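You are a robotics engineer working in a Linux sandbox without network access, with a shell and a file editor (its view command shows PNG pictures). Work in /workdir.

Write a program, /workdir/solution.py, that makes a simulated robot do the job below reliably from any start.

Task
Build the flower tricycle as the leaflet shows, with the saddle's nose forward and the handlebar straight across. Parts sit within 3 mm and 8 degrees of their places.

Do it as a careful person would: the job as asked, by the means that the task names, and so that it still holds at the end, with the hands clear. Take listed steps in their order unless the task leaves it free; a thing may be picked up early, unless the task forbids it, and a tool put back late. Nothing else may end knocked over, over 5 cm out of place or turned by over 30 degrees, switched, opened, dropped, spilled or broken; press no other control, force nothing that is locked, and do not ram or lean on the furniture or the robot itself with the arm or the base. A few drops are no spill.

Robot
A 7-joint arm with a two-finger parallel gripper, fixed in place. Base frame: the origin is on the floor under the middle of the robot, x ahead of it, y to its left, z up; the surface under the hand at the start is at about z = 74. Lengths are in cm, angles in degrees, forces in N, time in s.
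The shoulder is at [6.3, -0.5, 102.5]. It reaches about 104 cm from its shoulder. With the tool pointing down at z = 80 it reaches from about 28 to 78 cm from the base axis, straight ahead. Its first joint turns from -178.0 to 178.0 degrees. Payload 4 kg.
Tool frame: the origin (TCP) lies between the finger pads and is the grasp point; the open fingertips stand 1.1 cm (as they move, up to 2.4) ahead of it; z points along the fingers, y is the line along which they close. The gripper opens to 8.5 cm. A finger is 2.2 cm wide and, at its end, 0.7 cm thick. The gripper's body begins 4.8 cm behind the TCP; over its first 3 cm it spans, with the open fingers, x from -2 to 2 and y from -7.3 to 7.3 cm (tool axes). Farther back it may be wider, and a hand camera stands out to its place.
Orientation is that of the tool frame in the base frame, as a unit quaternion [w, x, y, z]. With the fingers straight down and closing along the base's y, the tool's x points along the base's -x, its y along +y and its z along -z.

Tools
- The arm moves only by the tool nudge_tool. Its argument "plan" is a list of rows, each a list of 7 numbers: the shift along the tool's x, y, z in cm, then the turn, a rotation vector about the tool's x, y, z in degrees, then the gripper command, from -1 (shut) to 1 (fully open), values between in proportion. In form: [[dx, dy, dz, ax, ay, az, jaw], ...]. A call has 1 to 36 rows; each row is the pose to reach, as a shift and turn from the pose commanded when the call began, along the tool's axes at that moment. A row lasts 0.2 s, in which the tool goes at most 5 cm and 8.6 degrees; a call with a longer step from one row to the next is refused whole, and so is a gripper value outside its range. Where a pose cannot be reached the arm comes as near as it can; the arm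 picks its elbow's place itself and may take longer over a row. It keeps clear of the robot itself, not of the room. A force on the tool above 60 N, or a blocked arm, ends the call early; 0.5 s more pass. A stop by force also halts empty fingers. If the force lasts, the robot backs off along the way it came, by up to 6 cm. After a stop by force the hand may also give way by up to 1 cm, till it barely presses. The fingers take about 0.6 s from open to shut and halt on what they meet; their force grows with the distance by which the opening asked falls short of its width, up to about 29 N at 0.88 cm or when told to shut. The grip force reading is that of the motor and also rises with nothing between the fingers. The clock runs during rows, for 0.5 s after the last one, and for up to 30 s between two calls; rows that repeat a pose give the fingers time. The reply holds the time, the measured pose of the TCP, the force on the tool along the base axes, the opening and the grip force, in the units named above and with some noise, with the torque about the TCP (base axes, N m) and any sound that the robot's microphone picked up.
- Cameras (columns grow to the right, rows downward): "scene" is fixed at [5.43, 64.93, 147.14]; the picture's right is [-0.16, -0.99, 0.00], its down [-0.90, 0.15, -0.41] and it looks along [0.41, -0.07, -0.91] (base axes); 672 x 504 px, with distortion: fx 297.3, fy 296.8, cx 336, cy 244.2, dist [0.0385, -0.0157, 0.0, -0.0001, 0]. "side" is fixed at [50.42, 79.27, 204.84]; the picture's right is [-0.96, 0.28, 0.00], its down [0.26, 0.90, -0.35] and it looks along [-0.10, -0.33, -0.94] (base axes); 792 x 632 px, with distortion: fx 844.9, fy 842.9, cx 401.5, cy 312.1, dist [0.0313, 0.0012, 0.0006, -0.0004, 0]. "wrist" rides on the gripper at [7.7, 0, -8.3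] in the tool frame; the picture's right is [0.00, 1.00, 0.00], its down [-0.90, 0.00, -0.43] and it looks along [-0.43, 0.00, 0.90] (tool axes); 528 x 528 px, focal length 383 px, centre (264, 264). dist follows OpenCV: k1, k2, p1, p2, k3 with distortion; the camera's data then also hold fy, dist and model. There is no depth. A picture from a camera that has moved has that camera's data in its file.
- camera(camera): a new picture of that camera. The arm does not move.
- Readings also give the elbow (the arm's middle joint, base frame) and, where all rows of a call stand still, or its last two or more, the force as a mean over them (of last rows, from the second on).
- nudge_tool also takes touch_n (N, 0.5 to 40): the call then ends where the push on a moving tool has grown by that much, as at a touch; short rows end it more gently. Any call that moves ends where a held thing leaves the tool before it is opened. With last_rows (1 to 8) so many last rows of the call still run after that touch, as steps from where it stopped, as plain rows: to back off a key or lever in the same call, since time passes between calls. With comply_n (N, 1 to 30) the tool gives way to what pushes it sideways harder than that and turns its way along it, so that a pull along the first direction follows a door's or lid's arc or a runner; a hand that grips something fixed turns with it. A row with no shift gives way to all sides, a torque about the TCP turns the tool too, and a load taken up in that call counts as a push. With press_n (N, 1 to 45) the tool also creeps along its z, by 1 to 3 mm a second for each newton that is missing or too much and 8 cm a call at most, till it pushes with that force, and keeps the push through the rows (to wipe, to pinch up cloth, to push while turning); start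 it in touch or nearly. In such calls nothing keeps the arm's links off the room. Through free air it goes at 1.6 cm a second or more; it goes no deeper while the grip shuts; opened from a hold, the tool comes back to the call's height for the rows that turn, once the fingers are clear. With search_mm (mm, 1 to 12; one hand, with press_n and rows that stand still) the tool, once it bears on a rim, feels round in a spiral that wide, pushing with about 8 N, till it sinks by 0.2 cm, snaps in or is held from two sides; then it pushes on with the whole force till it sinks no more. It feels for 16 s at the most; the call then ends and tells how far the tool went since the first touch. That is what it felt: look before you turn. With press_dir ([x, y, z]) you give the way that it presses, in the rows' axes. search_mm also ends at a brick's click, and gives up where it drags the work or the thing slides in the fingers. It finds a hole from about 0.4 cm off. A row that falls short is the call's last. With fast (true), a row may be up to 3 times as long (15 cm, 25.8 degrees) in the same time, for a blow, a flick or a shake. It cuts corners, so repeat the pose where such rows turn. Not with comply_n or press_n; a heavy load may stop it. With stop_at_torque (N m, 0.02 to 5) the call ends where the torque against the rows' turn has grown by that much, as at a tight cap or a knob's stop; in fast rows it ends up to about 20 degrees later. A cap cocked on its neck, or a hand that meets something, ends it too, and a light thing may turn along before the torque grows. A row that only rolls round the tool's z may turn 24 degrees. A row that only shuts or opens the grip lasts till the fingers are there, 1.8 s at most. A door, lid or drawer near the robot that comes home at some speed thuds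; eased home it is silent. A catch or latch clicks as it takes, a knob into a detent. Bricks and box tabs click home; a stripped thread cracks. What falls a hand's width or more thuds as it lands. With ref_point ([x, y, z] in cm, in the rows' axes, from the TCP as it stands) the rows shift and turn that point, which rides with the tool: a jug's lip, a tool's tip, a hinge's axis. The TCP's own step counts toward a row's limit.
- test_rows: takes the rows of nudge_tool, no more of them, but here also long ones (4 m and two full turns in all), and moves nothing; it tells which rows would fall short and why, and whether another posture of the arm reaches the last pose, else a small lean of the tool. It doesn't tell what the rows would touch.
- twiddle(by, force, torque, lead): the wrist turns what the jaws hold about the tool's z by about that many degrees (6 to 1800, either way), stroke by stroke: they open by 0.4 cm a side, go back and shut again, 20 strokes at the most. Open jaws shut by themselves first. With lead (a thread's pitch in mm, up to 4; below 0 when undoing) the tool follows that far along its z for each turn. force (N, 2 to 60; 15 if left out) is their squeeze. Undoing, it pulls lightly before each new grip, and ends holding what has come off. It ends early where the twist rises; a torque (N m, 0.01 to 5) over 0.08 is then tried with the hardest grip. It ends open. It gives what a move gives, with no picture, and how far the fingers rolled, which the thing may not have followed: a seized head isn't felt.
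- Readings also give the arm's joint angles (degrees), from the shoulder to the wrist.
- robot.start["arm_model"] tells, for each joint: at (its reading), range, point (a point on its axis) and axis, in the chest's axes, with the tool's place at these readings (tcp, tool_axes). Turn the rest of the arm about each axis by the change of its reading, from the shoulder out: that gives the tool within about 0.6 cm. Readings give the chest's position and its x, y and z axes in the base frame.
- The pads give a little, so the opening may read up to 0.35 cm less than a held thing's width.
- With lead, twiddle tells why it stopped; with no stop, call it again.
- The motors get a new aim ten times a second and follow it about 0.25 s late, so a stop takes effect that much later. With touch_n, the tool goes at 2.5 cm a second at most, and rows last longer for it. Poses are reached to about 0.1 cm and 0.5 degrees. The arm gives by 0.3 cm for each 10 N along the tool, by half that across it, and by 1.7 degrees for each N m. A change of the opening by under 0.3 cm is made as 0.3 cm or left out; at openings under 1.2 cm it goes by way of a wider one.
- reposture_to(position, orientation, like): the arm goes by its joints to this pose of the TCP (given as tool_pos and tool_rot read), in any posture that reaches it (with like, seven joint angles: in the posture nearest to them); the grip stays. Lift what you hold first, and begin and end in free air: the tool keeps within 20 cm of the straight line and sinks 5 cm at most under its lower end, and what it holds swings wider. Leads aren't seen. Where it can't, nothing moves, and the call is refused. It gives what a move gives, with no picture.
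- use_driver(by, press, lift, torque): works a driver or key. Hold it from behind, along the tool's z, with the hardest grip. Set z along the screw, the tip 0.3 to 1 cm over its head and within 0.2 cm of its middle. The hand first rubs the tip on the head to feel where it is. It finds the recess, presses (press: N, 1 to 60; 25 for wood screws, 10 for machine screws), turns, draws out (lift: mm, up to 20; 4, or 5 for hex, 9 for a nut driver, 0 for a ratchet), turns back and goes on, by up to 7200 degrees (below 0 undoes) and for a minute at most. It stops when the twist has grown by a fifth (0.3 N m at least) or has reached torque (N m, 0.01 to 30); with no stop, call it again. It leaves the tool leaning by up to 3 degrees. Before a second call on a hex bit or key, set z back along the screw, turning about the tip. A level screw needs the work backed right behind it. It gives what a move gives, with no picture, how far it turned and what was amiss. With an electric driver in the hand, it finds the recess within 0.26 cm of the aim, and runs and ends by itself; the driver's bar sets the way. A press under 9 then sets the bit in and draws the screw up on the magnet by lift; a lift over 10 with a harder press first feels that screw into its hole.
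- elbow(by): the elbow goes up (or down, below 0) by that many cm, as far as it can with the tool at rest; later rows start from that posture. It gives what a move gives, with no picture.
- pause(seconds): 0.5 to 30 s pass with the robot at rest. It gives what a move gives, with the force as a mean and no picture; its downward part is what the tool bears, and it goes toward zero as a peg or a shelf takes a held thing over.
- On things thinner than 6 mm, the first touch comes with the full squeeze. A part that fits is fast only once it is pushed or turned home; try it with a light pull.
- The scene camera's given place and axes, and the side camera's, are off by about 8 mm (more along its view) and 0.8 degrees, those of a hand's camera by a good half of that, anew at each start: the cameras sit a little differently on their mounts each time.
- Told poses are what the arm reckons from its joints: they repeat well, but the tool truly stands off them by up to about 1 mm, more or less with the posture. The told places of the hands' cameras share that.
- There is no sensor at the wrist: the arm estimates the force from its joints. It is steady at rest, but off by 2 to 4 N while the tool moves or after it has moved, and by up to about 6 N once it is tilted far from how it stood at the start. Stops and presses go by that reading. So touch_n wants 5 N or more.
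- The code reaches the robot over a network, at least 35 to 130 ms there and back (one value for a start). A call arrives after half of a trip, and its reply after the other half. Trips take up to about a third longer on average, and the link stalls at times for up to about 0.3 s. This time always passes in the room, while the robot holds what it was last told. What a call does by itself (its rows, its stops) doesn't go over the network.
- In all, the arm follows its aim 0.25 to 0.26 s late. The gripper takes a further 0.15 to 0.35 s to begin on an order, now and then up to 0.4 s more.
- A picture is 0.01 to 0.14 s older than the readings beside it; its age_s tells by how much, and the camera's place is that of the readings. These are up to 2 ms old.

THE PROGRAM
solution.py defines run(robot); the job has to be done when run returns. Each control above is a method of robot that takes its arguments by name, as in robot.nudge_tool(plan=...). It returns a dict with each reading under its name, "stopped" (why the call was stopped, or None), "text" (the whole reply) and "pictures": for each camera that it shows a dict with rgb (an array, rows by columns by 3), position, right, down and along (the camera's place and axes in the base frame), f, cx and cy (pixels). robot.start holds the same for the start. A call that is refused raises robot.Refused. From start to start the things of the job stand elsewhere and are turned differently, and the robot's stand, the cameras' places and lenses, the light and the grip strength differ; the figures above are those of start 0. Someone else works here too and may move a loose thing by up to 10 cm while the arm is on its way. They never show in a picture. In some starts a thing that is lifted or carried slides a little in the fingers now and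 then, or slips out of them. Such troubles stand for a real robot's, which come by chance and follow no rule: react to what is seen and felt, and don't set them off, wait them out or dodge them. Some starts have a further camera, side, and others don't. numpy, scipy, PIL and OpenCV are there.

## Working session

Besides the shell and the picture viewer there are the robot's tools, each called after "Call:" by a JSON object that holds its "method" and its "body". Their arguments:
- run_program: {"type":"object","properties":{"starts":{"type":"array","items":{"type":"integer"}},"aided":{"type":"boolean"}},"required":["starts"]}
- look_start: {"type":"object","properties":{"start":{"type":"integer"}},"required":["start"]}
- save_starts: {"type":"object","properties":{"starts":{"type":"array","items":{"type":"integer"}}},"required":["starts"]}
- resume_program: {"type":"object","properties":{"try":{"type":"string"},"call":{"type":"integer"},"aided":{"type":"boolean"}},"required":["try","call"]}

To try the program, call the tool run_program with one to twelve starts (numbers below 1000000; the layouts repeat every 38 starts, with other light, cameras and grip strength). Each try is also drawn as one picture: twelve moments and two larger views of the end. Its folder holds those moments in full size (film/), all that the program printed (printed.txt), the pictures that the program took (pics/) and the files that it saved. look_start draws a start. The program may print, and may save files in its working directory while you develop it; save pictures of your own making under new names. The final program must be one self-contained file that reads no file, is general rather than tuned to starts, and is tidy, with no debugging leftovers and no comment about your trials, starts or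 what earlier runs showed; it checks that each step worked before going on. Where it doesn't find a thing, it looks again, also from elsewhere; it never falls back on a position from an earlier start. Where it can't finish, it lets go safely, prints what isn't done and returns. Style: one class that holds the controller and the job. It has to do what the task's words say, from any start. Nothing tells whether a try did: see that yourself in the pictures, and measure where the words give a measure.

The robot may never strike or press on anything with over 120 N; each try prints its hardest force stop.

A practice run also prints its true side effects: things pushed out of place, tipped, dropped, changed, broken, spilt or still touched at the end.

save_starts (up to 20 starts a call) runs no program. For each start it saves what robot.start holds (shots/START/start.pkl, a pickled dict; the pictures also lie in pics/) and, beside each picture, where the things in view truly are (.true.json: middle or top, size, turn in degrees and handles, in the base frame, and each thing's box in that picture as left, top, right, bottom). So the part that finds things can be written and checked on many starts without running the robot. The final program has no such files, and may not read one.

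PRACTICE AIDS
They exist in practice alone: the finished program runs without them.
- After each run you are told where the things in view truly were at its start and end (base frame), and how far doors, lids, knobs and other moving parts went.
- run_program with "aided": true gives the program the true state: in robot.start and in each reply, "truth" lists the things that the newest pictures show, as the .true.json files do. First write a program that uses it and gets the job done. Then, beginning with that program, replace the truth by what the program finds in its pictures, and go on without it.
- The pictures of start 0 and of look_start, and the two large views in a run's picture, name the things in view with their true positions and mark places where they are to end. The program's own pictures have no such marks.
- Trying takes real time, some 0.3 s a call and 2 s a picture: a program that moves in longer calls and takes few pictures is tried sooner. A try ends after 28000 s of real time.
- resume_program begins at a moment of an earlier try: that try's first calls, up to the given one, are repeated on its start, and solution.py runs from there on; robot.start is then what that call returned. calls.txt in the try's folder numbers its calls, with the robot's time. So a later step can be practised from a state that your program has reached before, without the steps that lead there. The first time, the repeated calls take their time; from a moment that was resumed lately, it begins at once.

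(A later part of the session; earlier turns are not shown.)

```bash
cd /workdir; sed -n 420,800p dev/job.py
```

```text
            strips += find_strips(view.in_hand, opening)
            found = self.search(frame, view)
            if not found:
                continue
            seen = fit(frame.body, found[0].pose, [view], (2, 2, 2, 2, 2, 2), (8, 5, 3, 2, 2))
            if seen.agreement > 0.5:
                self.set_pose(frame, seen.pose)
                sightings.append((view, seen))
            if len(sightings) >= 3 and strips and self.solve_mount(frame, sightings[-3:], strips):
                return
        raise Stuck('the camera could not be checked on the frame')

    def solve_mount(self, frame, sightings, strips):
        """Finds the camera's correction and the frame's pose, and so the table's height, that explain all views."""
        def unpack(x):
            return pose(x[:3], x[3:6]), pose(x[6:9], Z * x[9])

        def misfits(x):
            correction, T = unpack(x)
            rows = [x[:6] / 0.7, [(x[8] - self.table) / 0.3]]
            rows += [(apply(self.mount @ correction, seen) - known) / 0.04 for seen, known in strips]
            for view, seen in sightings:
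                off = difference(frame.body, view.camera @ inverse(view.told @ correction) @ T, seen.pose)
                rows.append(np.linalg.solve(np.linalg.cholesky(seen.covariance + np.eye(6) * 0.025 ** 2), off))
            return np.concatenate(rows)

        solved = least_squares(misfits, [0] * 6 + [*frame.pose[:3, 3], bearing(frame.pose[:3, 0])])
        if solved.cost > 25:
            return False
        self.correction, frame.pose = unpack(solved.x)
        self.table = frame.pose[2, 3]
        return True

    def survey(self):
        """Finds the table and everything on it, and checks the camera."""
        shots = self.sweep(66, 16)
        self.table_tone = np.median(np.concatenate([table_tones(picture['rgb']) for picture, _ in shots]), 0)
        self.things = [SimpleNamespace(kind=kind, body=self.kit[kind], pose=None, lost=True, doubtful=False, found_in=None,
                                       surprises=0) for kind, count in STOCK.items() for _ in range(count)]
        views = [self.view_from(*shot) for shot in shots]
        self.measure_table(views)
        self.find_lost(views, ['leaflet', 'frame'])
        self.recover(['leaflet', 'frame'])
        self.calibrate()
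        self.all_of('leaflet')[0].lost = True
        self.find_lost([self.view_from(*shot) for shot in shots])
        self.recover()

    def recover(self, kinds=STOCK):
        """Looks again for what is missing where it was last; and for these kinds, all over the table from other places."""
        def missing():
            return [thing for thing in self.things if thing.lost and thing.kind in kinds]
        for thing in missing() if self.held else self.things:
            if thing.lost and thing.pose is not None:
                place = thing.pose[:3, 3] * [1, 1, 0]
                with contextlib.suppress(Stuck):
                    self.look_at(place + Z * self.table, 45, lean=max(8, np.linalg.norm(place) - 58))
                    self.clear_view()
                    self.keep_track(self.look())
            if thing.lost and thing.doubtful and thing.kind in kinds:
                self.examine(thing)
        for radius, lean, shift, fallen in ((76, 22, 13, False), (50, 8, -7, True), (66, 16, 0, True)):
            if missing():
                self.rise()
                self.clear_view()
                self.find_lost([self.view_from(*shot) for shot in self.sweep(radius, lean, shift)], kinds, fallen)

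    def settled(self, body, T):
        """The pose in the nearest rest, if it is about one."""
        for rest in body.rests:
            for floor in self.floors_at(T[:3, 3]):
                up = T[:3, :3] @ rest.up
                if body.round and abs(rest.up[2]) < 0.99:
                    up = T[:3, :3] @ [*np.hypot(*rest.up[:2]) * unit(T[2, :2]), rest.up[2]]
                level = turned(body, T, unit(np.cross(up, Z)) * angle(up, Z))
                drop = level[2, 3] - floor - rest.pose[2, 3]
                if angle(up, Z) < 6 and abs(drop) < 0.3:
                    return shifted(level, -drop * Z)
        return None

    def in_the_open(self, part):
        """Whether the part is too far from all other things to lie or lean on them."""
        own = apply(part.pose, part.body.cloud)[:, :2]
        return cKDTree(self.obstacles(part)[:, :2]).query(own[::3])[0].min() > 2

    def dragged(self, frame, unmoved, view):
        """The fit of the frame a little way off, if that explains the view clearly better than the unmoved one."""
        body, others, sideways = frame.body, self.others(frame), frame.pose[:3, 1]
        starts = [shifted(frame.pose, by * sideways) for by in (-0.8, -0.4, 0, 0.4, 0.8)]
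        rivals = [fit(body, T, [view], RESTING, (16, 10, 6, 4), others, expected=frame.pose) for T in starts]
        best = self.judge(body, max(rivals, key=lambda f: f.support).pose, [view], RESTING, others, (5, 3, 2, 2))
        return best if best.support > 1.1 * unmoved.support and best.colour > 0.9 * unmoved.colour else None

    def stays(self, part, found, rival):
        """Whether a part seems not to have moved, and the view in which it was first found speaks against the rival."""
        if not (part.body.is_part and part.found_in and found.colour > 0.7):
            return False
        own, other = (self.judge(part.body, f.pose, [part.found_in], STILL, self.others(part), (2, 2)).quality for f in (found, rival))
        return own > 0.25 and other < 0.75 * own

    def locate(self, thing, views, focus=None):
        """Measures a loose thing in the newest view, helped by the older ones that agree with it."""
        body, others = thing.body, self.others(thing)
        start = self.settled(body, thing.pose)
        found = self.judge(body, thing.pose if start is None else start, views[-1:], RESTING, others, (8, 5, 3, 2, 2))
        if found.share < 0.03:
            return
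        if not body.is_part:
            found = self.dragged(thing, found, views[-1]) or found
        if body.is_part or found.colour * found.agreement < 0.4:
            rivals = [f for f in self.search(thing, views[-1], views) if gap(f.pose, thing.pose)[0] < 14]
            rival = max(rivals, key=lambda f: f.quality - gap(f.pose, thing.pose)[0] / 50, default=found)
            if rival.quality > found.quality + 0.03 and not self.stays(thing, found, rival):
                found = rival
        if found.colour * found.agreement < 0.2:
            thing.lost = True
            raise Stuck(f'the {thing.kind} is not where it was')
        start = self.settled(body, found.pose)
        fits = [fit(body, found.pose, views[k:], RESTING, (4, 3, 2, 2), others, focus, start) for k in range(len(views))]
        if body.is_part and len(views) > 1 and not (start is not None and self.in_the_open(thing)):
            free = fit(body, found.pose, views, TUMBLED, (6, 4, 3, 2, 2), others)
            if free.agreement > 1.35 * fits[0].agreement and self.settled(body, free.pose) is None:
                fits[0] = free
        self.set_pose(thing, nearest_alike(body, best_agreeing(body, fits, views[-1], others).pose, thing.pose))

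    def locate_mounted(self, slot, views):
        """Measures a part in its slot, in which it can slide and spin; tells whether any view shows it there."""
        part, others = slot.part, self.others(slot.part)
        way, axis = self.frame.pose[:3, :3] @ slot.way, part.pose[:3, 2]
        spread = np.diag(np.square([0.08] * 3 + [3] * 3))
        spread[:3, :3] += np.outer(way, way) * 0.5 ** 2
        spread[3:, 3:] += np.outer(axis, axis) * 8 ** 2
        seat = self.nearest_seat(slot, part.pose)
        expected = shifted(seat, way * min(0, (part.pose - seat)[:3, 3] @ way))
        fits = [fit(part.body, T, views, spread, (8, 5, 3, 2, 2), others, expected=prior)
                for T, prior in ((seat, seat), (expected, expected), (part.pose, expected))]
        found = max(fits, key=lambda f: f.agreement)
        sights = [likeness(part.body, found.pose, view, others) for view in views]
        if found.agreement < 0.2 or not any(share > 0.1 and colour > 0.25 for share, colour in sights):
            return False
        part.pose, slot.checked = found.pose, True
        return True

    def inspect(self, slots, views=()):
        """Measures the frame and these slots' parts, looking from more sides while one of them isn't seen."""
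        views, unseen = list(views), slots
        for yaw in [None] * bool(views) + [-80, 80, 0, 150]:
            if yaw is not None:
                place = apply(self.frame.pose, np.mean([slot.seat[:3, 3] for slot in unseen], 0))
                try:
                    self.look_at(place, 30, yaw, lean=max(0, np.linalg.norm(place[:2]) - 60), slant=25)
                except Stuck:
                    continue
                views.append(self.look())
            self.locate(self.frame, views)
            if yaw is None or len(views) > 1:
                unseen = [slot for slot in unseen if not self.locate_mounted(slot, views)]
            if not unseen:
                return
        for slot in unseen:
            print(f'The {slot.name} is not in its place')
            slot.part.lost, slot.part.doubtful, slot.part = True, True, None

    def examine(self, part):
        """Looks closely and from three sides for a part that may lie any way, and at what lies round it."""
        views, place = [], apply(part.pose, part.body.middle) * [1, 1, 0] + Z * (self.table + 2)
        part.lost = True
        for yaw in (-80, 0, 80):
            with contextlib.suppress(Stuck):
                self.look_at(place, 30, yaw, lean=max(0, np.linalg.norm(place[:2]) - 60), slant=18)
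                self.clear_view()
                views.append(self.look())
                self.keep_track(views[-1])
                if (not part.lost and self.in_the_open(part)
                        and self.judge(part.body, part.pose, views[-1:], RESTING, self.others(part)).quality > 0.5):
                    break
                part.lost = True
        self.find_lost(views, [part.kind], fallen=True)
        part.doubtful = part.lost

    def sits_right(self, slot):
        if not (slot.part and slot.checked):
            return False
        seat, way = self.nearest_seat(slot, slot.part.pose), self.frame.pose[:3, :3] @ slot.way
        off, twist = (slot.part.pose - seat)[:3, 3], turn_of(inverse(seat) @ slot.part.pose)
        return (np.linalg.norm(np.cross(off, way)) < 0.27 and abs(off @ way) < (0.5 if slot.upright else 0.25)
                and np.linalg.norm(twist[:2]) < 10 and abs(twist[2]) < 5.5)

    def measure_grip(self, views):
        """Measures how the held part sits in the fingers; it may have slid or turned between the pads."""
        part = self.held
        body, seen = part.body, [view.in_hand for view in views]
        if body.soft:
            body = squeezed(body, part.grip[1, :3], min(1, self.width / part.width))
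        firm = fit(body, part.grip, seen[-1:], GRIPPED, (5, 3, 2, 2), expected=part.first_grip)
        slides, fall = lattice(10, Z, X) * body.radius / 14, np.r_[self.tool[2, :3] * [1, 0, 1], 0, 0, 0]
        slid = shifted(part.grip, slides[evidence(body, part.grip, seen[-1:], slides).argmax()])
        spread = np.diag(np.square(SLIPPED)) + np.outer(fall, fall) * body.radius
        loose = max([fit(body, T, seen[-1:], spread, (8, 5, 3, 2, 2), expected=part.grip)
                     for T in (part.grip, slid, climb(body, slid, seen[-1:], body.radius / 20, 10, (Z, X))[1])],
                    key=lambda f: f.support * f.agreement)
        margin = {'wheel': 1.06, 'saddle': 1.4}.get(part.kind, 1.18)  # a slide hardly shows on a rim; a sheen can feign one
        if loose.support > margin * firm.support + 3 and loose.agreement > firm.agreement:
            part.first_grip, firm = loose.pose, loose
        part.grip = best_agreeing(body, [fit(body, firm.pose, seen[k:], GRIPPED, (3, 2, 2), expected=part.first_grip)
                                         for k in range(len(seen))], seen[-1]).pose

    # ------------------------------------------------------------ planning

    def lookout(self, tool, point, hanging=0.0):
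        """The pose, raised, and turned about the closing axis till the camera has the point well in view."""
        for _ in range(2):
            _, down, along = apply(inverse(self.raised(tool, hanging) @ self.mount), point)
            off = math.degrees(math.atan2(down, along))
            tool = tool @ pose(rotation=Y * (np.clip(off, -15, 12) - off))
        return self.raised(tool, hanging)

    def way_to_grasp(self, tool):
        """The poses on the way to a grasp: high up and to one side, close by, and there."""
        side = -4 if tool[:3, 1] @ tool[:3, 3] > 0 else 4
        return [self.lookout(tool @ pose((0, side, -4)), tool[:3, 3]), tool @ pose((0, 0, -5)), tool]

    def way_to_seat(self, tool, target):
        """The poses on the way to a seat: high up, close by, at its mouth, and home."""
        mouth = shifted(tool, -target.way * (target.stroke + 0.35))
        before = self.in_reach(shifted(mouth, 3 * Z - 2 * target.way), 0.7)
        return [self.lookout(before, tool[:3, 3] - 2 * Z, 4), before, mouth, tool]

    def crowding_at_grasp(self, body, T, grasp, width, cloud, slack=0.0):
        wide, tool = min(width + SPARE, OPEN), T @ grasp
        if (room_for(swept(hand_boxes(wide, wide), -5 * Z), grasp, body.cloud).min() < 0.2
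                or room_for(hand_boxes(width + 0.3, wide), grasp, body.cloud).min() < 0.03):
            return np.inf
        high, near, _ = self.way_to_grasp(tool)
        return crowding(cloud, [(swept(hand_boxes(width, wide), -5 * Z), tool),
                                *[(hand_boxes(width, width), shifted(tool, Z * lift)) for lift in (3, 8, 15)],
                                *[(hand_boxes(wide, OPEN), between(near, high, share)) for share in (0.5, 1)]], slack)

    def crowding_at_seat(self, tool, width, target, cloud, slack):
        cost = crowding(cloud, [(swept(hand_boxes(width, min(width + LET_GO, OPEN)), -5 * Z), tool)], slack)
        if cost == np.inf:
            return cost
        high, before, mouth, _ = self.way_to_seat(tool, target)
        places = [(tool + mouth) / 2, mouth, (mouth + before) / 2, *[between(before, high, k / 3) for k in range(4)]]
        mounted = [(s.part.body, s.part.pose) for s in self.steps if s.part and s is not target.slot]
        sight = SimpleNamespace(camera=mouth @ self.mount, blockers=mounted)
        unseen = not unblocked(sight, target.goals[:1, :3, 3] - 0.35 * target.way, [], 0)[0]
        return max(cost, crowding(cloud, [(hand_boxes(width, width), T) for T in places], slack)) + 2 * unseen

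    def posture_cost(self, stops):
        posture = best_posture(self.arm, stops)
        spurned = sum(distance < 4 and swing < 25 for distance, swing in (gap(stops[-1], T) for T in self.spurned))
        return np.inf if posture is None else posture[0] + 5 * spurned

    def plan(self, part, target, limit, lying=None):
        """The cheapest grasp and goal with which the part gets to the target, or None if all cost over the limit.

        With lying, the plan is for the part as it would be at that pose."""
        body, cloud, held = part.body, self.obstacles(part), part is self.held and lying is None
        T = levelled(body, part.pose if lying is None else lying)
        known, best = {}, None

        def once(memory, key, compute, *arguments):
            if key not in memory:
                memory[key] = compute(*arguments)
            return memory[key]

        def picking(grasp, width):
            yield once(known, key_of(grasp[:3, :3]), lambda: self.posture_cost(self.way_to_grasp(T @ grasp)))
            yield self.crowding_at_grasp(body, T, grasp, width, cloud)

        def placing(tool, width):
            yield once(known, (width, key_of(tool)), self.crowding_at_seat, tool, width, target, cloud, SLACK * held)
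            yield once(target.known, key_of(tool[:3, :3]), lambda: self.posture_cost(self.way_to_seat(tool, target)))

        pinches = body.is_part and not target.slot
        beside_wheel = target.slot and target.slot.kind == 'pin'
        for cost, grasp, width in [(0, inverse(part.grip), part.width)] if held else grasps_of(body, T, self.table, pinches):
            if cost > limit:
                break
            tools = target.goals @ grasp
            tilts = target.costs + tilt_cost(tools, width, self.table) * (4 if beside_wheel else 1)
            if target.slot and part.kind == 'rose':
                tilts += blindness(grasp, target.stroke)
            if not held:
                tilts += carrying_cost(T @ grasp, tools)
                cost = add_up(cost, picking(grasp, width), limit - tilts.min())
            for k in tilts.argsort():
                total = add_up(cost + tilts[k], placing(tools[k], width), limit)
                if total < limit:
                    best = SimpleNamespace(cost=total, part=part, lying=T, grasp=grasp, width=width, target=target,
                                           goal=target.goals[k])
                    limit = total - 0.1
        return best

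    def seat_of(self, slot):
        """The target for a slot's part, where the frame now is."""
        parks = slot is self.parking
        goals = self.frame.pose @ slot.seat @ np.array(SPINS if parks else self.kit[slot.kind].alike)
        return SimpleNamespace(slot=slot, goals=goals, costs=DETOUR * parks, way=self.frame.pose[:3, :3] @ slot.way,
                               stroke=slot.stroke, known={})

    def nearest_seat(self, slot, T):
        """Of the poses in which a part sits right in the slot, the one turned least from T."""
        seat = self.frame.pose @ slot.seat
        if slot is self.parking:
            return pose(seat[:3, 3], axes_from(seat[:3, 2], T[:3, 0]))
        return nearest_alike(self.kit[slot.kind], seat, T)

    def routes_to(self, slot):
        """Where a slot's part may go: to its seat, or into the empty head tube, to be taken anew from above."""
        parks = slot.kind in ('pin', 'saddle') and not self.parking.part
        return [self.seat_of(goal) for goal in [self.parking] * parks + [slot]]

    def best_plan(self, parts, targets, limit, lying=None):
        best = None
        for target, part in itertools.product(targets, parts):
            best = self.plan(part, target, best.cost if best else limit, lying) or best
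        return best

    def free_spot(self, part):
        """A place on the bare table, in easy reach, with room round it, and best not beyond the frame."""
        taken, frame = cKDTree(self.obstacles(part)[:, :2]), apply(self.frame.pose, self.frame.body.middle)[:2]
        start = (self.tool if part is self.held else part.pose)[:2, 3]

        def merit(spot):
            passing = np.linalg.norm(np.linspace(start, spot, 12) - frame, axis=1).min()
            room = min(taken.query(spot)[0], 2 * self.inside_table(spot) - 14)
            return (min(room, 6 + room / 3, 10) + 0.15 * min(passing, 14)
                    - 0.15 * abs(np.linalg.norm(spot) - 54) - 0.06 * np.linalg.norm(spot - start))

        spots = [heading(way)[:2] * radius for radius in range(44, 69, 4) for way in range(-90, 180, 4)]
        return np.array([*max(spots, key=merit), self.table])

    def aside_of(self, part):
        """The target for putting a part down so that it can be taken better for its slot."""
        slot = next(step for step in self.steps if step.kind == part.kind and not step.part)
        spot, routes, body, goals, costs = self.free_spot(part), self.routes_to(slot), part.body, [], []
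        for rest in body.rests:
            for yaw in range(0, 360, 60) if rest.handy else ():
                T = pose(spot, Z * (bearing(spot) + yaw)) @ rest.pose
                onward = self.best_plan([part], routes, AWKWARD, T)
                goals += [T @ same for same in body.alike]
                unchanged = gap(nearest_alike(body, T, part.pose), part.pose)[1] < 45
                costs += [0.6 * onward.cost if onward else (2 + unchanged) * AWKWARD] * len(body.alike)
        return SimpleNamespace(slot=None, goals=np.array(goals), costs=DETOUR + np.array(costs), way=-Z, stroke=0.3, known={})

    def loose_parts(self, kind):
        return [part for part in self.all_of(kind) if not part.lost and not any(step.part is part for step in self.steps)]

    def choose(self, slot):
        """The best plan for a slot's part: straight to its seat, or first to where it can be taken better; or None."""
        def begun(part):
            return part is self.held or not self.held and (part is self.parking.part or part is self.tried)

        best, loose = None, self.loose_parts(slot.kind)
        for parts in list(filter(begun, loose)), [] if self.held else list(itertools.filterfalse(begun, loose)):
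            if best is None and not (self.held and self.held.misses > 1):
                best = self.best_plan(parts, self.routes_to(slot), 25.0)
            for part in parts if best is None or best.cost > AWKWARD else ():
                aside = self.aside_of(part)
                best = (self.plan(part, aside, best.cost if best else 50.0) or best
                        or self.plan(part, altered(aside, goals=pose(TIPPING * Z) @ aside.goals), 50.0))
            if best:
                break
        return best

    def plan_shove(self, part):
        """Where the shut fingers come down and where they end, to push a part out of a tight spot; or None."""
        own, cloud, boxes = apply(part.pose, part.body.cloud), self.obstacles(part), swept(hand_boxes(0, 0), -5 * Z)
        middle, floor = own.mean(0), max(own[:, 2].min(), self.table)
        around, choices, best = cKDTree(cloud[cloud[:, 2] > floor + 0.3]), [], (np.inf, None)
        for way, length in itertools.product(range(0, 360, 15), SHOVES):
            end = middle + length * heading(way)
            gaps = around.query(own[::3] + np.linspace(0.1, 1, 10)[:, None, None] * (end - middle))[0].min(1)
            cost = (3 * (gaps < 0.25).sum() - 2 * min(gaps[-1], 4) - min(around.query(end + 6 * Z)[0], 8) - length
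                    + 0.2 * abs(np.linalg.norm(end[:2]) - 54))
            if self.inside_table(end) > min(8, self.inside_table(middle)):
                choices += [(cost + 3 * abs(side) + abs(tilt) / 30, way, length, yaw, tilt, side)
                            for yaw in range(0, 360, 45) for tilt in (0, -30, 30, 50, 65) for side in (0, -0.7, 0.7)]
        for cost, way, length, yaw, tilt, side in sorted(choices):
```

```bash
cd /workdir; sed -n 800,1160p dev/job.py
```

```text
        for cost, way, length, yaw, tilt, side in sorted(choices):
            if cost > best[0] - 2:
                break
            push, tool = heading(way), pose(rotation=axes_from(-Z, heading(way + yaw)) @ turn(Y * tilt))
            place = middle + side * heading(way + 90) - fingertip(0) * tool[:3, 2]
            tool = shifted(tool, [*place[:2], floor + 0.25 - height_of(tool, 0)])
            if room_for(boxes, tool, own)[:FINGER_BOXES].min() > 0.1 or crowding(cloud, [(boxes, tool)]) == np.inf:
                continue
            back = next(by for by in itertools.count(1, 0.25) if room_for(boxes, shifted(tool, -by * push), own).min() > 0.3)
            first, last = shifted(tool, -back * push), shifted(tool, (length - back) * push)
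            cost += crowding(cloud, [(boxes, between(first, last, k / 4)) for k in range(5)])
            if cost < best[0] and (cost := cost + self.posture_cost(self.way_to_grasp(first))) < best[0]:
                best = cost, (first, last)
        return best[1]

    def nearer_places(self, frame):
        """If a seat lies at the end of the arm's reach, the free places nearer by to which the frame can slide."""
        mouths = np.array([apply(frame.pose, slot.seat[:3, 3] - slot.way * (slot.stroke + 0.35))
                           for slot in self.steps if slot.kind == 'wheel' and not slot.part] or [frame.pose[:3, 3]])
        wrists = mouths + Z * (self.arm.hand + 3.3) - self.arm.shoulder
        farthest = max(wrists, key=np.linalg.norm)
        if np.linalg.norm(farthest) < self.arm.upper + self.arm.fore - 1.5:
            return None
        around = cKDTree(self.obstacles(frame, *[slot.part for slot in self.slots]))
        goals, costs = [], []
        for length, way in itertools.product((4.4, 3.0, 1.8), range(-45, 46, 15)):
            shift = -length * heading(bearing(farthest) + way)
            room = min(around.query(apply(frame.pose, frame.body.cloud) + shift * share)[0].min() for share in (0.5, 1))
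            goals.append(shifted(frame.pose, shift))
            costs.append(2 * (4.4 + shift @ unit(farthest)) + 15 * max(0, 1 - room))
        return SimpleNamespace(slot=None, goals=np.array(goals), costs=np.array(costs), way=-Z, stroke=0, known={})

    # ------------------------------------------------------------ handling

    def come_to(self, stops):
        """Takes the hand to the first of the poses, in a posture in which it can go on to the others."""
        posture = best_posture(self.arm, stops)
        try:
            if posture is None:
                raise Stuck('a pose is out of reach')
            self.travel(stops[0], posture[1][0])
        except Stuck:
            self.spurned.append(stops[-1])
            raise

    def carry_to(self, stops):
        """Brings the held part near its seat: slowly and low where it can, else by the joints and high up."""
        posture = best_posture(self.arm, stops)
        path = posture and self.low_way(stops[1], posture[1][1])
        if path:
            for k, leg in enumerate(np.array_split(path, 1 + int(sum(gap(A, B)[1] for A, B in zip(path, path[1:])) / 40))):
                stopped = k % 2 == 0 and not self.glance() or self.move(*leg, pace=1.8)
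                self.check_held()
                if stopped:
                    break
                self.lift_elbow()
            if (np.array(gap(self.tool, path[-1])) < (0.6, 3)).all():
                return
        self.come_to(stops)

    def close_in(self, plan):
        """Brings the open fingers round the part, picture by picture."""
        part, grasp, width, views = plan.part, plan.grasp, plan.width, []
        part.pose = plan.lying
        self.come_to(self.way_to_grasp(part.pose @ grasp))
        self.clear_view()
        for near in (False, True):
            if near:
                self.opening = min(width + SPARE, OPEN)
                self.glide(self.way_to_grasp(part.pose @ grasp)[1])
            views.append(self.look())
            self.keep_track(views[-1], part)
            earlier = part.pose
            if not (self.slot_of(part) and self.locate_mounted(self.slot_of(part), views)):
                self.unmount(part)
                self.locate(part, views)
            rolled = (part.pose - earlier)[:3, 3] * [1, 1, 0]
            if near and part.kind == 'pin' and 0.25 < np.linalg.norm(rolled) < 1.5 and self.in_the_open(part):
                part.pose = shifted(part.pose, 1.2 * rolled)
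            distance, swing = gap(part.pose, plan.lying)
            if (distance > 3 + 2 * near or swing > 20 or height_of(part.pose @ grasp, width) < self.table
                    or self.crowding_at_grasp(part.body, part.pose, grasp, width, self.obstacles(part), SLACK) == np.inf):
                part.surprises += 1
                self.spurned += [plan.lying @ grasp] * (part.surprises > 2)
                raise Stuck(f'the {part.kind} lies otherwise than planned for')
        _, near, tool = self.way_to_grasp(part.pose @ grasp)
        if gap(self.tool, near)[0] > 0.3:
            self.glide(near)
        if self.move(tool, pace=0.5, touch_n=9) and gap(self.tool, tool)[0] > 0.3:
            self.spurned.append(tool)
            self.move(near)
            raise Stuck(f'the fingers met something on their way to the {part.kind}')

    def grip(self, plan):
        """Closes the fingers on the part where a last picture shows it."""
        part, grasp, width = plan.part, plan.grasp, plan.width
        self.close_in(plan)
        seen = self.judge(part.body, part.pose, [self.look()], STILL, self.others(part), (8, 5, 3, 2, 2))
        if seen.colour < 0.12:
            self.back_out(part, width)
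            raise Stuck(f'the {part.kind} is no longer between the fingers')
        part.pose = seen.pose
        aside = (part.pose @ grasp - self.tool)[:3, 3] * [1, 1, 0]
        if np.linalg.norm(aside) > 0.25:
            self.move(shifted(self.aim, aside), pace=0.5)
        off = difference(part.body, inverse(self.tool) @ part.pose, inverse(grasp))
        self.set_jaws(width - (SOFT_BITE if part.body.soft else BITE))
        if part.body.soft and self.squeeze < 9:
            self.set_jaws(self.opening - 0.3)
        if abs(self.width - width + 0.1) > 0.45:
            self.spurned.append(self.tool)
            self.back_out(part, width)
            raise Stuck(f'the fingers did not close on the {part.kind}')
        part.first_grip = part.grip = shifted(turned(part.body, inverse(grasp), off[4] * Y), off[:3] * [1, 0, 1])
        self.held, part.width, part.misses = part, width, 0

    def back_out(self, part, width):
        self.set_jaws(width + SPARE)
        self.move(self.aim @ pose((0, 0, -5)))
        part.lost = not self.slot_of(part)

    def unmount(self, part):
        if self.slot_of(part):
            self.slot_of(part).part = None

    def take(self, plan):
        self.tried, plan.part.doubtful = plan.part, not self.slot_of(plan.part)
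        self.grip(plan)
        plan.part.doubtful = False
        self.unmount(plan.part)
        self.glide(shifted(self.aim, 3 * Z), pace=0.8)

    def let_go(self):
        """Opens the fingers a little and draws them back."""
        part = self.held
        self.set_jaws(part.width + LET_GO)
        self.held = None
        self.set_pose(part, self.tool @ part.grip)
        self.move(self.aim @ pose((0, 0, -5)), pace=1.2)

    def put_down(self, plan):
        part = self.held
        self.carry_to(self.way_to_seat(plan.goal @ plan.grasp, plan.target))
        view = self.look()
        self.keep_track(view)
        self.measure_grip([view])
        _, before, mouth, tool = self.way_to_seat(plan.goal @ inverse(part.grip), plan.target)
        if not self.lines_clear([self.tool, before], 0.5):
            raise Stuck('the free place was taken')
        self.glide(before, mouth)
        self.move(tool, pace=0.2, touch_n=7)
        self.let_go()
        part.doubtful = self.settled(part.body, plan.goal) is None

    def sight(self, plan, views):
        """Takes a picture, and gives the way to the seat for the frame and the grip as they now are."""
        part, slot, planned = self.held, plan.target.slot, plan.goal @ plan.grasp
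        views.append(self.look())
        self.locate(self.frame, views, apply(self.frame.pose, slot.seat[:3, 3]))
        self.measure_grip(views)
        home = self.nearest_seat(slot, planned @ part.grip) @ inverse(part.grip)
        distance, swing = gap(home, planned)
        if distance > 3 or swing > 20:
            raise Stuck('the frame or the grip is not as planned for')
        return self.way_to_seat(home, self.seat_of(slot))

    def insert(self, plan):
        """Brings the held part to the mouth of its seat, picture by picture, and pushes it home."""
        part, slot, views = self.held, plan.target.slot, []
        self.carry_to(self.way_to_seat(plan.goal @ plan.grasp, plan.target))
        for stop in (1, 2, 2):
            stops = self.sight(plan, views)
            if stop == 1:
                self.keep_track(views[-1], self.frame)
            if (height_of(stops[-1], part.width) < self.table or
                    self.crowding_at_seat(stops[-1], part.width, self.seat_of(slot), self.obstacles(), SLACK) == np.inf):
                raise Stuck('the hand has no room at the seat')
            self.glide(stops[stop], pace=2.0)
        self.push_home(plan, stops[-1])

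    def touch_down(self, spot, rims):
        """Lifts the held peg over the heights at which it may meet a rim, and lowers it at a spot; tells whether it sank."""
        above = shifted(spot, Z * (max(rims) + 0.4 - spot[2, 3]))
        self.move(shifted(self.aim, Z * (above - self.aim)[2, 3]), above, pace=0.5)
        self.move(shifted(spot, -0.25 * Z), pace=0.3, touch_n=7)
        self.check_held()
        return self.tool[2, 3] < min(rims) - 0.6

    def feel_for(self, home, slot):
        """Touches down on a spiral of spots round the mouth of an upright seat; tells whether the peg went in.

        A peg also sinks beside a thin tube, but only the hole has a rim just beyond it."""
        spacing, on_tube = 0.09 if slot.kind == 'pin' else 0.15, self.held.kind in ('saddle', 'handlebar')
        rims = self.tool[2, 3], home[2, 3] + slot.stroke
        for k in range(1, 13):
            out = heading(137.5 * k + 50 * slot.misses)
            spot = shifted(home, out * spacing * math.sqrt(k))
            if self.touch_down(spot, rims):
                if on_tube and self.touch_down(shifted(spot, 0.35 * out), rims):
                    home = shifted(home, -0.45 * out)
                elif not on_tube or self.touch_down(spot, rims):
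                    return True
        return False

    def push_home(self, plan, home):
        """Pushes the held part in and lets go once a picture shows it home; else draws it out again.

        A level push can shove the frame along without being felt, so it is checked on the way. What jams near the
        end of one is let go, so that it settles in its holes and can be taken anew."""
        part, slot = self.held, plan.target.slot
        way, level, slot.part, slot.checked = self.seat_of(slot).way, not slot.upright, part, False
        aside = turn(way * 137 * slot.misses) @ Z * 0.12 * (level and slot.misses > 1)

        def short():
            return float((home - self.tool)[:3, 3] @ way)

        try:
            leeway = 0.6
            for left in [slot.stroke - 1.7] * (level and short() > 3) + [0] * (2 - level):
                self.move(shifted(home, way * ((0.05 if level else 0.25) - left) + aside * bool(left)), pace=0.3, touch_n=8)
                blocked = slot.misses and not level and short() > 0.6 * slot.stroke
                if blocked:
                    leeway = 1.0 if self.feel_for(home, slot) else 0.0
                self.check_held()
                home = self.sight(plan, [])[-1]
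                if blocked or not 0.2 < short() < left + 0.6:
                    break
            if short() > (2.0 if level else 0.45) or gap(shifted(self.tool, way * short()), home)[0] > leeway:
                slot.misses, part.misses = slot.misses + 1, part.misses + 1
                raise Stuck(f'the {part.kind} did not go in')
        except Stuck:
            if self.held:
                slot.part = None
                self.move(shifted(self.aim, -way * max(slot.stroke + 0.8 + level - short(), 0.5)), pace=0.8)
            raise
        self.let_go()
        self.inspect([slot], [self.look()])

    def reseat(self, slot):
        """Takes hold of a part that doesn't sit right in its slot, and pushes it home again."""
        part, target = slot.part, self.seat_of(slot)
        target.goals = self.nearest_seat(slot, levelled(part.body, part.pose))[None]
        plan = self.plan(part, target, 25.0)
        if plan is None:
            raise Stuck(f'there is no room to take the {part.kind} again')
        self.grip(plan)
        self.push_home(plan, self.sight(plan, [])[-1])

    def lower_and_let_go(self):
        lowest = min(height_of(self.aim, self.held.width), self.load_at(self.aim)[:, 2].min())
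        self.move(shifted(self.aim, Z * (self.table + 0.1 - lowest)), pace=0.5, touch_n=7)
        self.let_go()

    def put_away(self):
        """Frees the hand of a part for which there is no plan, on a bare spot of the table."""
        spot = self.free_spot(self.held)
        for yaw in (0, 60, -60):
            with contextlib.suppress(Stuck):
                self.travel(self.raised(pose(spot, axes_from(-Z, heading(bearing(spot) + yaw)))))
                self.lower_and_let_go()
            if not self.held:
                return
        raise Stuck('the hand found no place for what it holds')

    def shove(self, part):
        """Pushes a part that can't be gripped where it lies out into the open."""
        ends = self.plan_shove(part)
        if ends is None:
            self.doubted.append(part.pose[:2, 3])
            part.lost, part.pose, part.doubtful = True, None, False
            raise Unavailable(f'what looks like a {part.kind} lies out of reach')
        (first, last), (high, near, _) = ends, self.way_to_grasp(ends[0])
        self.come_to([high, near, first])
        self.spurned.append(first)
        self.set_jaws(0)
        self.glide(near)
        if not self.move(first, pace=0.5, touch_n=9) or gap(self.tool, first)[0] < 0.5:
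            self.move(last, pace=0.4, touch_n=9)
        part.pose, part.doubtful = shifted(part.pose, (self.tool - first)[:3, 3] * [1, 1, 0]), True
        self.move(self.aim @ pose((0, 0, -5)))

    def draw_frame_closer(self):
        target = self.nearer_places(self.frame)
        plan = target and self.plan(self.frame, target, 15.0)
        if plan:
            self.grip(plan)
            self.move(shifted(self.tool, (plan.goal - plan.lying)[:3, 3]), pace=0.4)
            self.let_go()

    # ------------------------------------------------------------ the steps

    def fetch(self, slot):
        """Takes up a part for the slot, and gives the plan for it; a part that can't be taken is pushed free."""
        for part in self.loose_parts(slot.kind):
            if part.doubtful:
                self.examine(part)
        self.draw_frame_closer()
        plan, parts = self.choose(slot), self.loose_parts(slot.kind)
        if plan:
            self.take(plan)
            return self.plan(self.held, plan.target, 50.0) or self.plan(self.held, self.aside_of(self.held), 50.0)
        if not parts:
            raise Unavailable(f'no {slot.kind} was found')
        self.examine(parts[0])
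        if not parts[0].lost and self.choose(slot) is None:
            self.shove(parts[0])
        return None

    def advance(self, slot):
        """Does the next thing that brings the slot's part nearer to its seat."""
        self.recover([slot.kind, 'frame'])
        if slot.part:
            self.inspect([slot])
            if slot.part and not self.sits_right(slot):
                self.reseat(slot)
            return
        if self.held and self.held.kind != slot.kind:
            self.put_away()
        plan = self.choose(slot) if self.held else self.fetch(slot)
        if plan and plan.target.slot:
            self.insert(plan)
        elif plan:
            self.put_down(plan)
        elif self.held:
            self.put_away()

    def fill(self, slot):
        """Does one step of the leaflet; tells whether it worked."""
        patience = 18
        while patience > 0 and not self.sits_right(slot):
            try:
                self.advance(slot)
            except Stuck as trouble:
                print(f'{slot.name}: {trouble}')
                patience -= 5 * isinstance(trouble, Unavailable)
            patience -= 1
        return self.sits_right(slot)

    def build(self):
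        """Builds the tricycle, checks it, and says what isn't done."""
        try:
            self.survey()
            for _ in range(3):
                if not all(self.fill(slot) for slot in self.steps):
                    break
                self.inspect(self.steps)
                if all(self.sits_right(slot) for slot in self.steps):
                    break
        except (Stuck, self.robot.Refused) as trouble:
            print(f'Stopped: {trouble}')
        if self.held:
            try:
                self.put_away()
            except Stuck:
                self.lower_and_let_go()
        self.rise()
        undone = [slot.name for slot in self.steps if not self.sits_right(slot)]
        print('Not done: ' + ', '.join(undone) if undone else 'The tricycle is built.')
```

```bash
cd /workdir; cat dev/geo.py | sed -n 1,216p
```

```text
import contextlib
import functools
import itertools
import math
from types import SimpleNamespace

import cv2
import numpy as np
from scipy.optimize import least_squares
from scipy.spatial import ConvexHull, cKDTree
from scipy.spatial.transform import Rotation

X, Y, Z = np.eye(3)


def altered(record, **changes):
    return SimpleNamespace(**{**vars(record), **changes})


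# ---------------------------------------------------------------- poses (4 x 4, cm and degrees)

def unit(v):
    v = np.asarray(v, float)
    return v / np.maximum(np.linalg.norm(v, axis=-1, keepdims=True), 1e-12)


def turn(vector):
    """The rotation matrix of a rotation vector."""
    return cv2.Rodrigues(np.radians(np.asarray(vector, float)))[0]


def turn_of(matrix):
    """The rotation vector of a rotation matrix."""
    return np.degrees(Rotation.from_matrix(matrix[:3, :3]).as_rotvec())


def pose(position=(0, 0, 0), rotation=None):
    out = np.eye(4)
    out[:3, 3] = position
    if rotation is not None:
        out[:3, :3] = rotation if np.ndim(rotation) == 2 else turn(rotation)
    return out


def inverse(T):
    return pose(-T[:3, :3].T @ T[:3, 3], T[:3, :3].T)


def apply(T, points):
    return np.asarray(points, float) @ T[:3, :3].T + T[:3, 3]


def shifted(T, by):
    return pose(T[:3, 3] + by, T[:3, :3])


def axes_from(z, x_hint):
    z = unit(z)
    x = unit(np.asarray(x_hint, float) - z * np.dot(z, x_hint))
    return np.column_stack([x, np.cross(z, x), z])


def heading(degrees):
    return np.array([math.cos(math.radians(degrees)), math.sin(math.radians(degrees)), 0.0])


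def bearing(v):
    return math.degrees(math.atan2(v[1], v[0]))


def angle(a, b):
    return math.degrees(math.acos(np.clip(np.dot(unit(a), unit(b)), -1, 1)))


def gap(A, B):
    """The distance and the angle between two poses."""
    cosine = (np.trace(A[:3, :3].T @ B[:3, :3]) - 1) / 2
    return np.linalg.norm(A[:3, 3] - B[:3, 3]), math.degrees(math.acos(np.clip(cosine, -1, 1)))


def between(A, B, share):
    return pose(A[:3, 3] + share * (B[:3, 3] - A[:3, 3]), A[:3, :3] @ turn(share * turn_of(inverse(A) @ B)))


# ---------------------------------------------------------------- shapes made of convex pieces

def loft(rings, colour, drawn=True):
    """A convex piece through a stack of rings: its faces, and its edges with the faces beside them."""
    rings = np.asarray(rings, float)
    after = np.roll(rings, -1, 1)
    count = rings.shape[1]
    side = unit(np.cross(after[1:] - rings[:-1], rings[1:] - after[:-1]))
    caps = [unit(np.cross(rings[k], after[k]).sum(0)) for k in (0, -1)]
    normals = np.concatenate([np.tile(caps[0], (1, count, 1)), side, np.tile(caps[1], (1, count, 1))])
    anchors = np.concatenate([rings[:1], rings])
    normals *= np.sign(((anchors - rings.mean((0, 1))) * normals).sum(-1))[..., None]
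    edges = np.concatenate([
        np.stack([rings, after, normals[:-1], normals[1:]], 2).reshape(-1, 4, 3),
        np.stack([rings[:-1], rings[1:], np.roll(normals[1:-1], 1, 1), normals[1:-1]], 2).reshape(-1, 4, 3)])
    planes = np.concatenate([normals, (normals * anchors).sum(-1, keepdims=True)], -1)
    planes = np.vstack([planes[0, :1], planes[1:-1].reshape(-1, 4), planes[-1, :1]])
    hubs = [np.tile(rings[k].mean(0), (1, count, 1)) for k in (0, -1)]
    closed = np.concatenate([hubs[0], rings, hubs[1]])
    onward = np.roll(closed, -1, 1)
    quads = np.stack([closed[:-1], onward[:-1], closed[1:], onward[1:], normals], 2).reshape(-1, 5, 3)
    return SimpleNamespace(edges=edges if drawn else edges[:0], planes=planes, quads=quads, colour=colour,
                           crease=((edges[:, 2] * edges[:, 3]).sum(1) < 0.6)[:len(edges) * drawn])


def circle(count):
    angles = np.arange(count) * 2 * np.pi / count
    return np.column_stack([np.cos(angles), np.sin(angles), np.zeros(count)])


def lathe(profile, colour, at=(0, 0, 0), axis=Z, count=20, drawn=True):
    """A turned piece; the profile lists (place along the axis, radius)."""
    T = pose(at, axes_from(axis, X if abs(unit(axis)[0]) < 0.9 else Y))
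    swell = 2 / (1 + math.cos(math.pi / count))
    return loft([apply(T, circle(count) * r * swell + h * Z) for h, r in profile], colour, drawn)


def rod(a, b, radius, colour, count=16):
    along = np.subtract(b, a)
    return lathe([(0, radius), (np.linalg.norm(along), radius)], colour, a, along, count)


def slab(outline, low, high, colour, drawn=True):
    return loft([[(x, y, z) for x, y in outline] for z in (low, high)], colour, drawn)


def box(xs, ys, zs, colour, drawn=True):
    return slab([(xs[0], ys[0]), (xs[1], ys[0]), (xs[1], ys[1]), (xs[0], ys[1])], *zs, colour, drawn)


def rounded(half_x, half_y, radius, steps=6):
    """The outline of a rectangle with round corners."""
    return [np.array([sx * (half_x - radius), sy * (half_y - radius)]) + radius * heading(90 * (k + s / steps))[:2]
            for k, (sx, sy) in enumerate([(1, 1), (-1, 1), (-1, -1), (1, -1)]) for s in range(steps + 1)]


def hole(at, axis, radius, colour='hole', count=16):
    """The rim of a hole: edges that lie on a surface, with no body."""
    T = pose(at, axes_from(axis, X if abs(unit(axis)[0]) < 0.9 else Y))
    rim = apply(T, circle(count) * radius)
    normal = np.tile(T[:3, 2], (count, 1))
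    return SimpleNamespace(edges=np.stack([rim, np.roll(rim, -1, 0), normal, normal], 1), planes=np.zeros((0, 4)),
                           quads=np.zeros((0, 5, 3)), colour=colour, crease=np.ones(count, bool))


def shape(pieces):
    """Joins pieces to one rigid shape."""
    solids = [p for p in pieces if len(p.planes)]
    corners = np.vstack([p.quads[:, :4].reshape(-1, 3) for p in solids])
    middle = (corners.min(0) + corners.max(0)) / 2
    return SimpleNamespace(
        pieces=pieces, corners=np.unique(corners.round(3), axis=0), middle=middle,
        radius=np.linalg.norm(corners - middle, axis=1).max(),
        edges=np.concatenate([p.edges for p in pieces]), crease=np.concatenate([p.crease for p in pieces]),
        edge_colours=np.array([p.colour for p in pieces for _ in p.edges]),
        centres=np.vstack([np.tile(p.edges[:, :2].sum((0, 1)) / max(2 * len(p.edges), 1), (len(p.edges), 1)) for p in pieces]),
        planes=np.vstack([p.planes for p in solids]).astype(np.float32),
        firsts=np.cumsum([0] + [len(p.planes) for p in solids[:-1]]))


def squeezed(body, way, share):
    """The shape as it looks when it is pressed to this share of its width along a direction."""
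    press = np.eye(3) - (1 - share) * np.outer(way, way)
    edges = np.concatenate([body.edges[:, :2] @ press, body.edges[:, 2:]], 1)
    planes = np.float32(np.hstack([body.planes[:, :3] @ np.linalg.inv(press), body.planes[:, 3:]]))
    return altered(body, edges=edges, planes=planes, skin=altered(body.skin, points=body.skin.points @ press))


def hidden(body, points, eye, skin=0.03):
    """Which points the shape hides from the eye (all in the shape's frame)."""
    out = np.zeros(len(points), bool)
    rays = unit(points - eye)
    to_middle = body.middle - eye
    near = to_middle @ to_middle - (rays @ to_middle) ** 2 < body.radius ** 2
    if near.any():
        normals, offsets = body.planes[:, :3], body.planes[:, 3] - np.float32(skin)
        slope = (points[near] - eye).astype(np.float32) @ normals.T
        slope[slope == 0] = 1e-9
        meet = (offsets - normals @ eye.astype(np.float32)) / slope
        enter = np.maximum.reduceat(np.where(slope < 0, meet, 0), body.firsts, axis=1)
        leave = np.minimum.reduceat(np.where(slope > 0, meet, 1), body.firsts, axis=1)
        out[near] = (np.maximum(enter, 0) < np.minimum(leave, 1)).any(1)
    return out


def outline_of(body, eye, step):
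    """Evenly spaced points on the edges that the eye sees.

    Gives for each its edge, whether it lies on a piece's outline, its place, and the way across the edge."""
    a, b, left, right = body.edges.transpose(1, 0, 2)
    faces = (left * (eye - a)).sum(1) > 0, (right * (eye - a)).sum(1) > 0
    outer = faces[0] != faces[1]
    shown = np.flatnonzero(outer | (body.crease & faces[0]))
    lengths = np.linalg.norm(np.cross(unit(eye - a[shown]), unit(eye - b[shown])), axis=1) / step
    ends = np.cumsum(lengths)
    marks = np.arange(0.5, lengths.sum())
    which = np.minimum(np.searchsorted(ends, marks), len(ends) - 1)
    edge = shown[which]
    points = b[edge] + ((ends[which] - marks) / lengths[which])[:, None] * (a[edge] - b[edge])
    across = unit(np.cross(b[edge] - a[edge], points - eye))
    across *= np.where((across * (points - body.centres[edge])).sum(1, keepdims=True) < 0, -1, 1)
    seen = ~hidden(body, points, eye)
    return edge[seen], outer[edge][seen], points[seen], across[seen]


def sample(image, pixels):
    pixels = np.asarray(pixels, np.float32)
    return cv2.remap(image, pixels[..., 0], pixels[..., 1], cv2.INTER_LINEAR, borderMode=cv2.BORDER_REPLICATE)


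def inside(view, pixels, border=3):
    return ((pixels > border) & (pixels < np.array(view.rgb.shape[1::-1]) - 1 - border)).all(-1)
```

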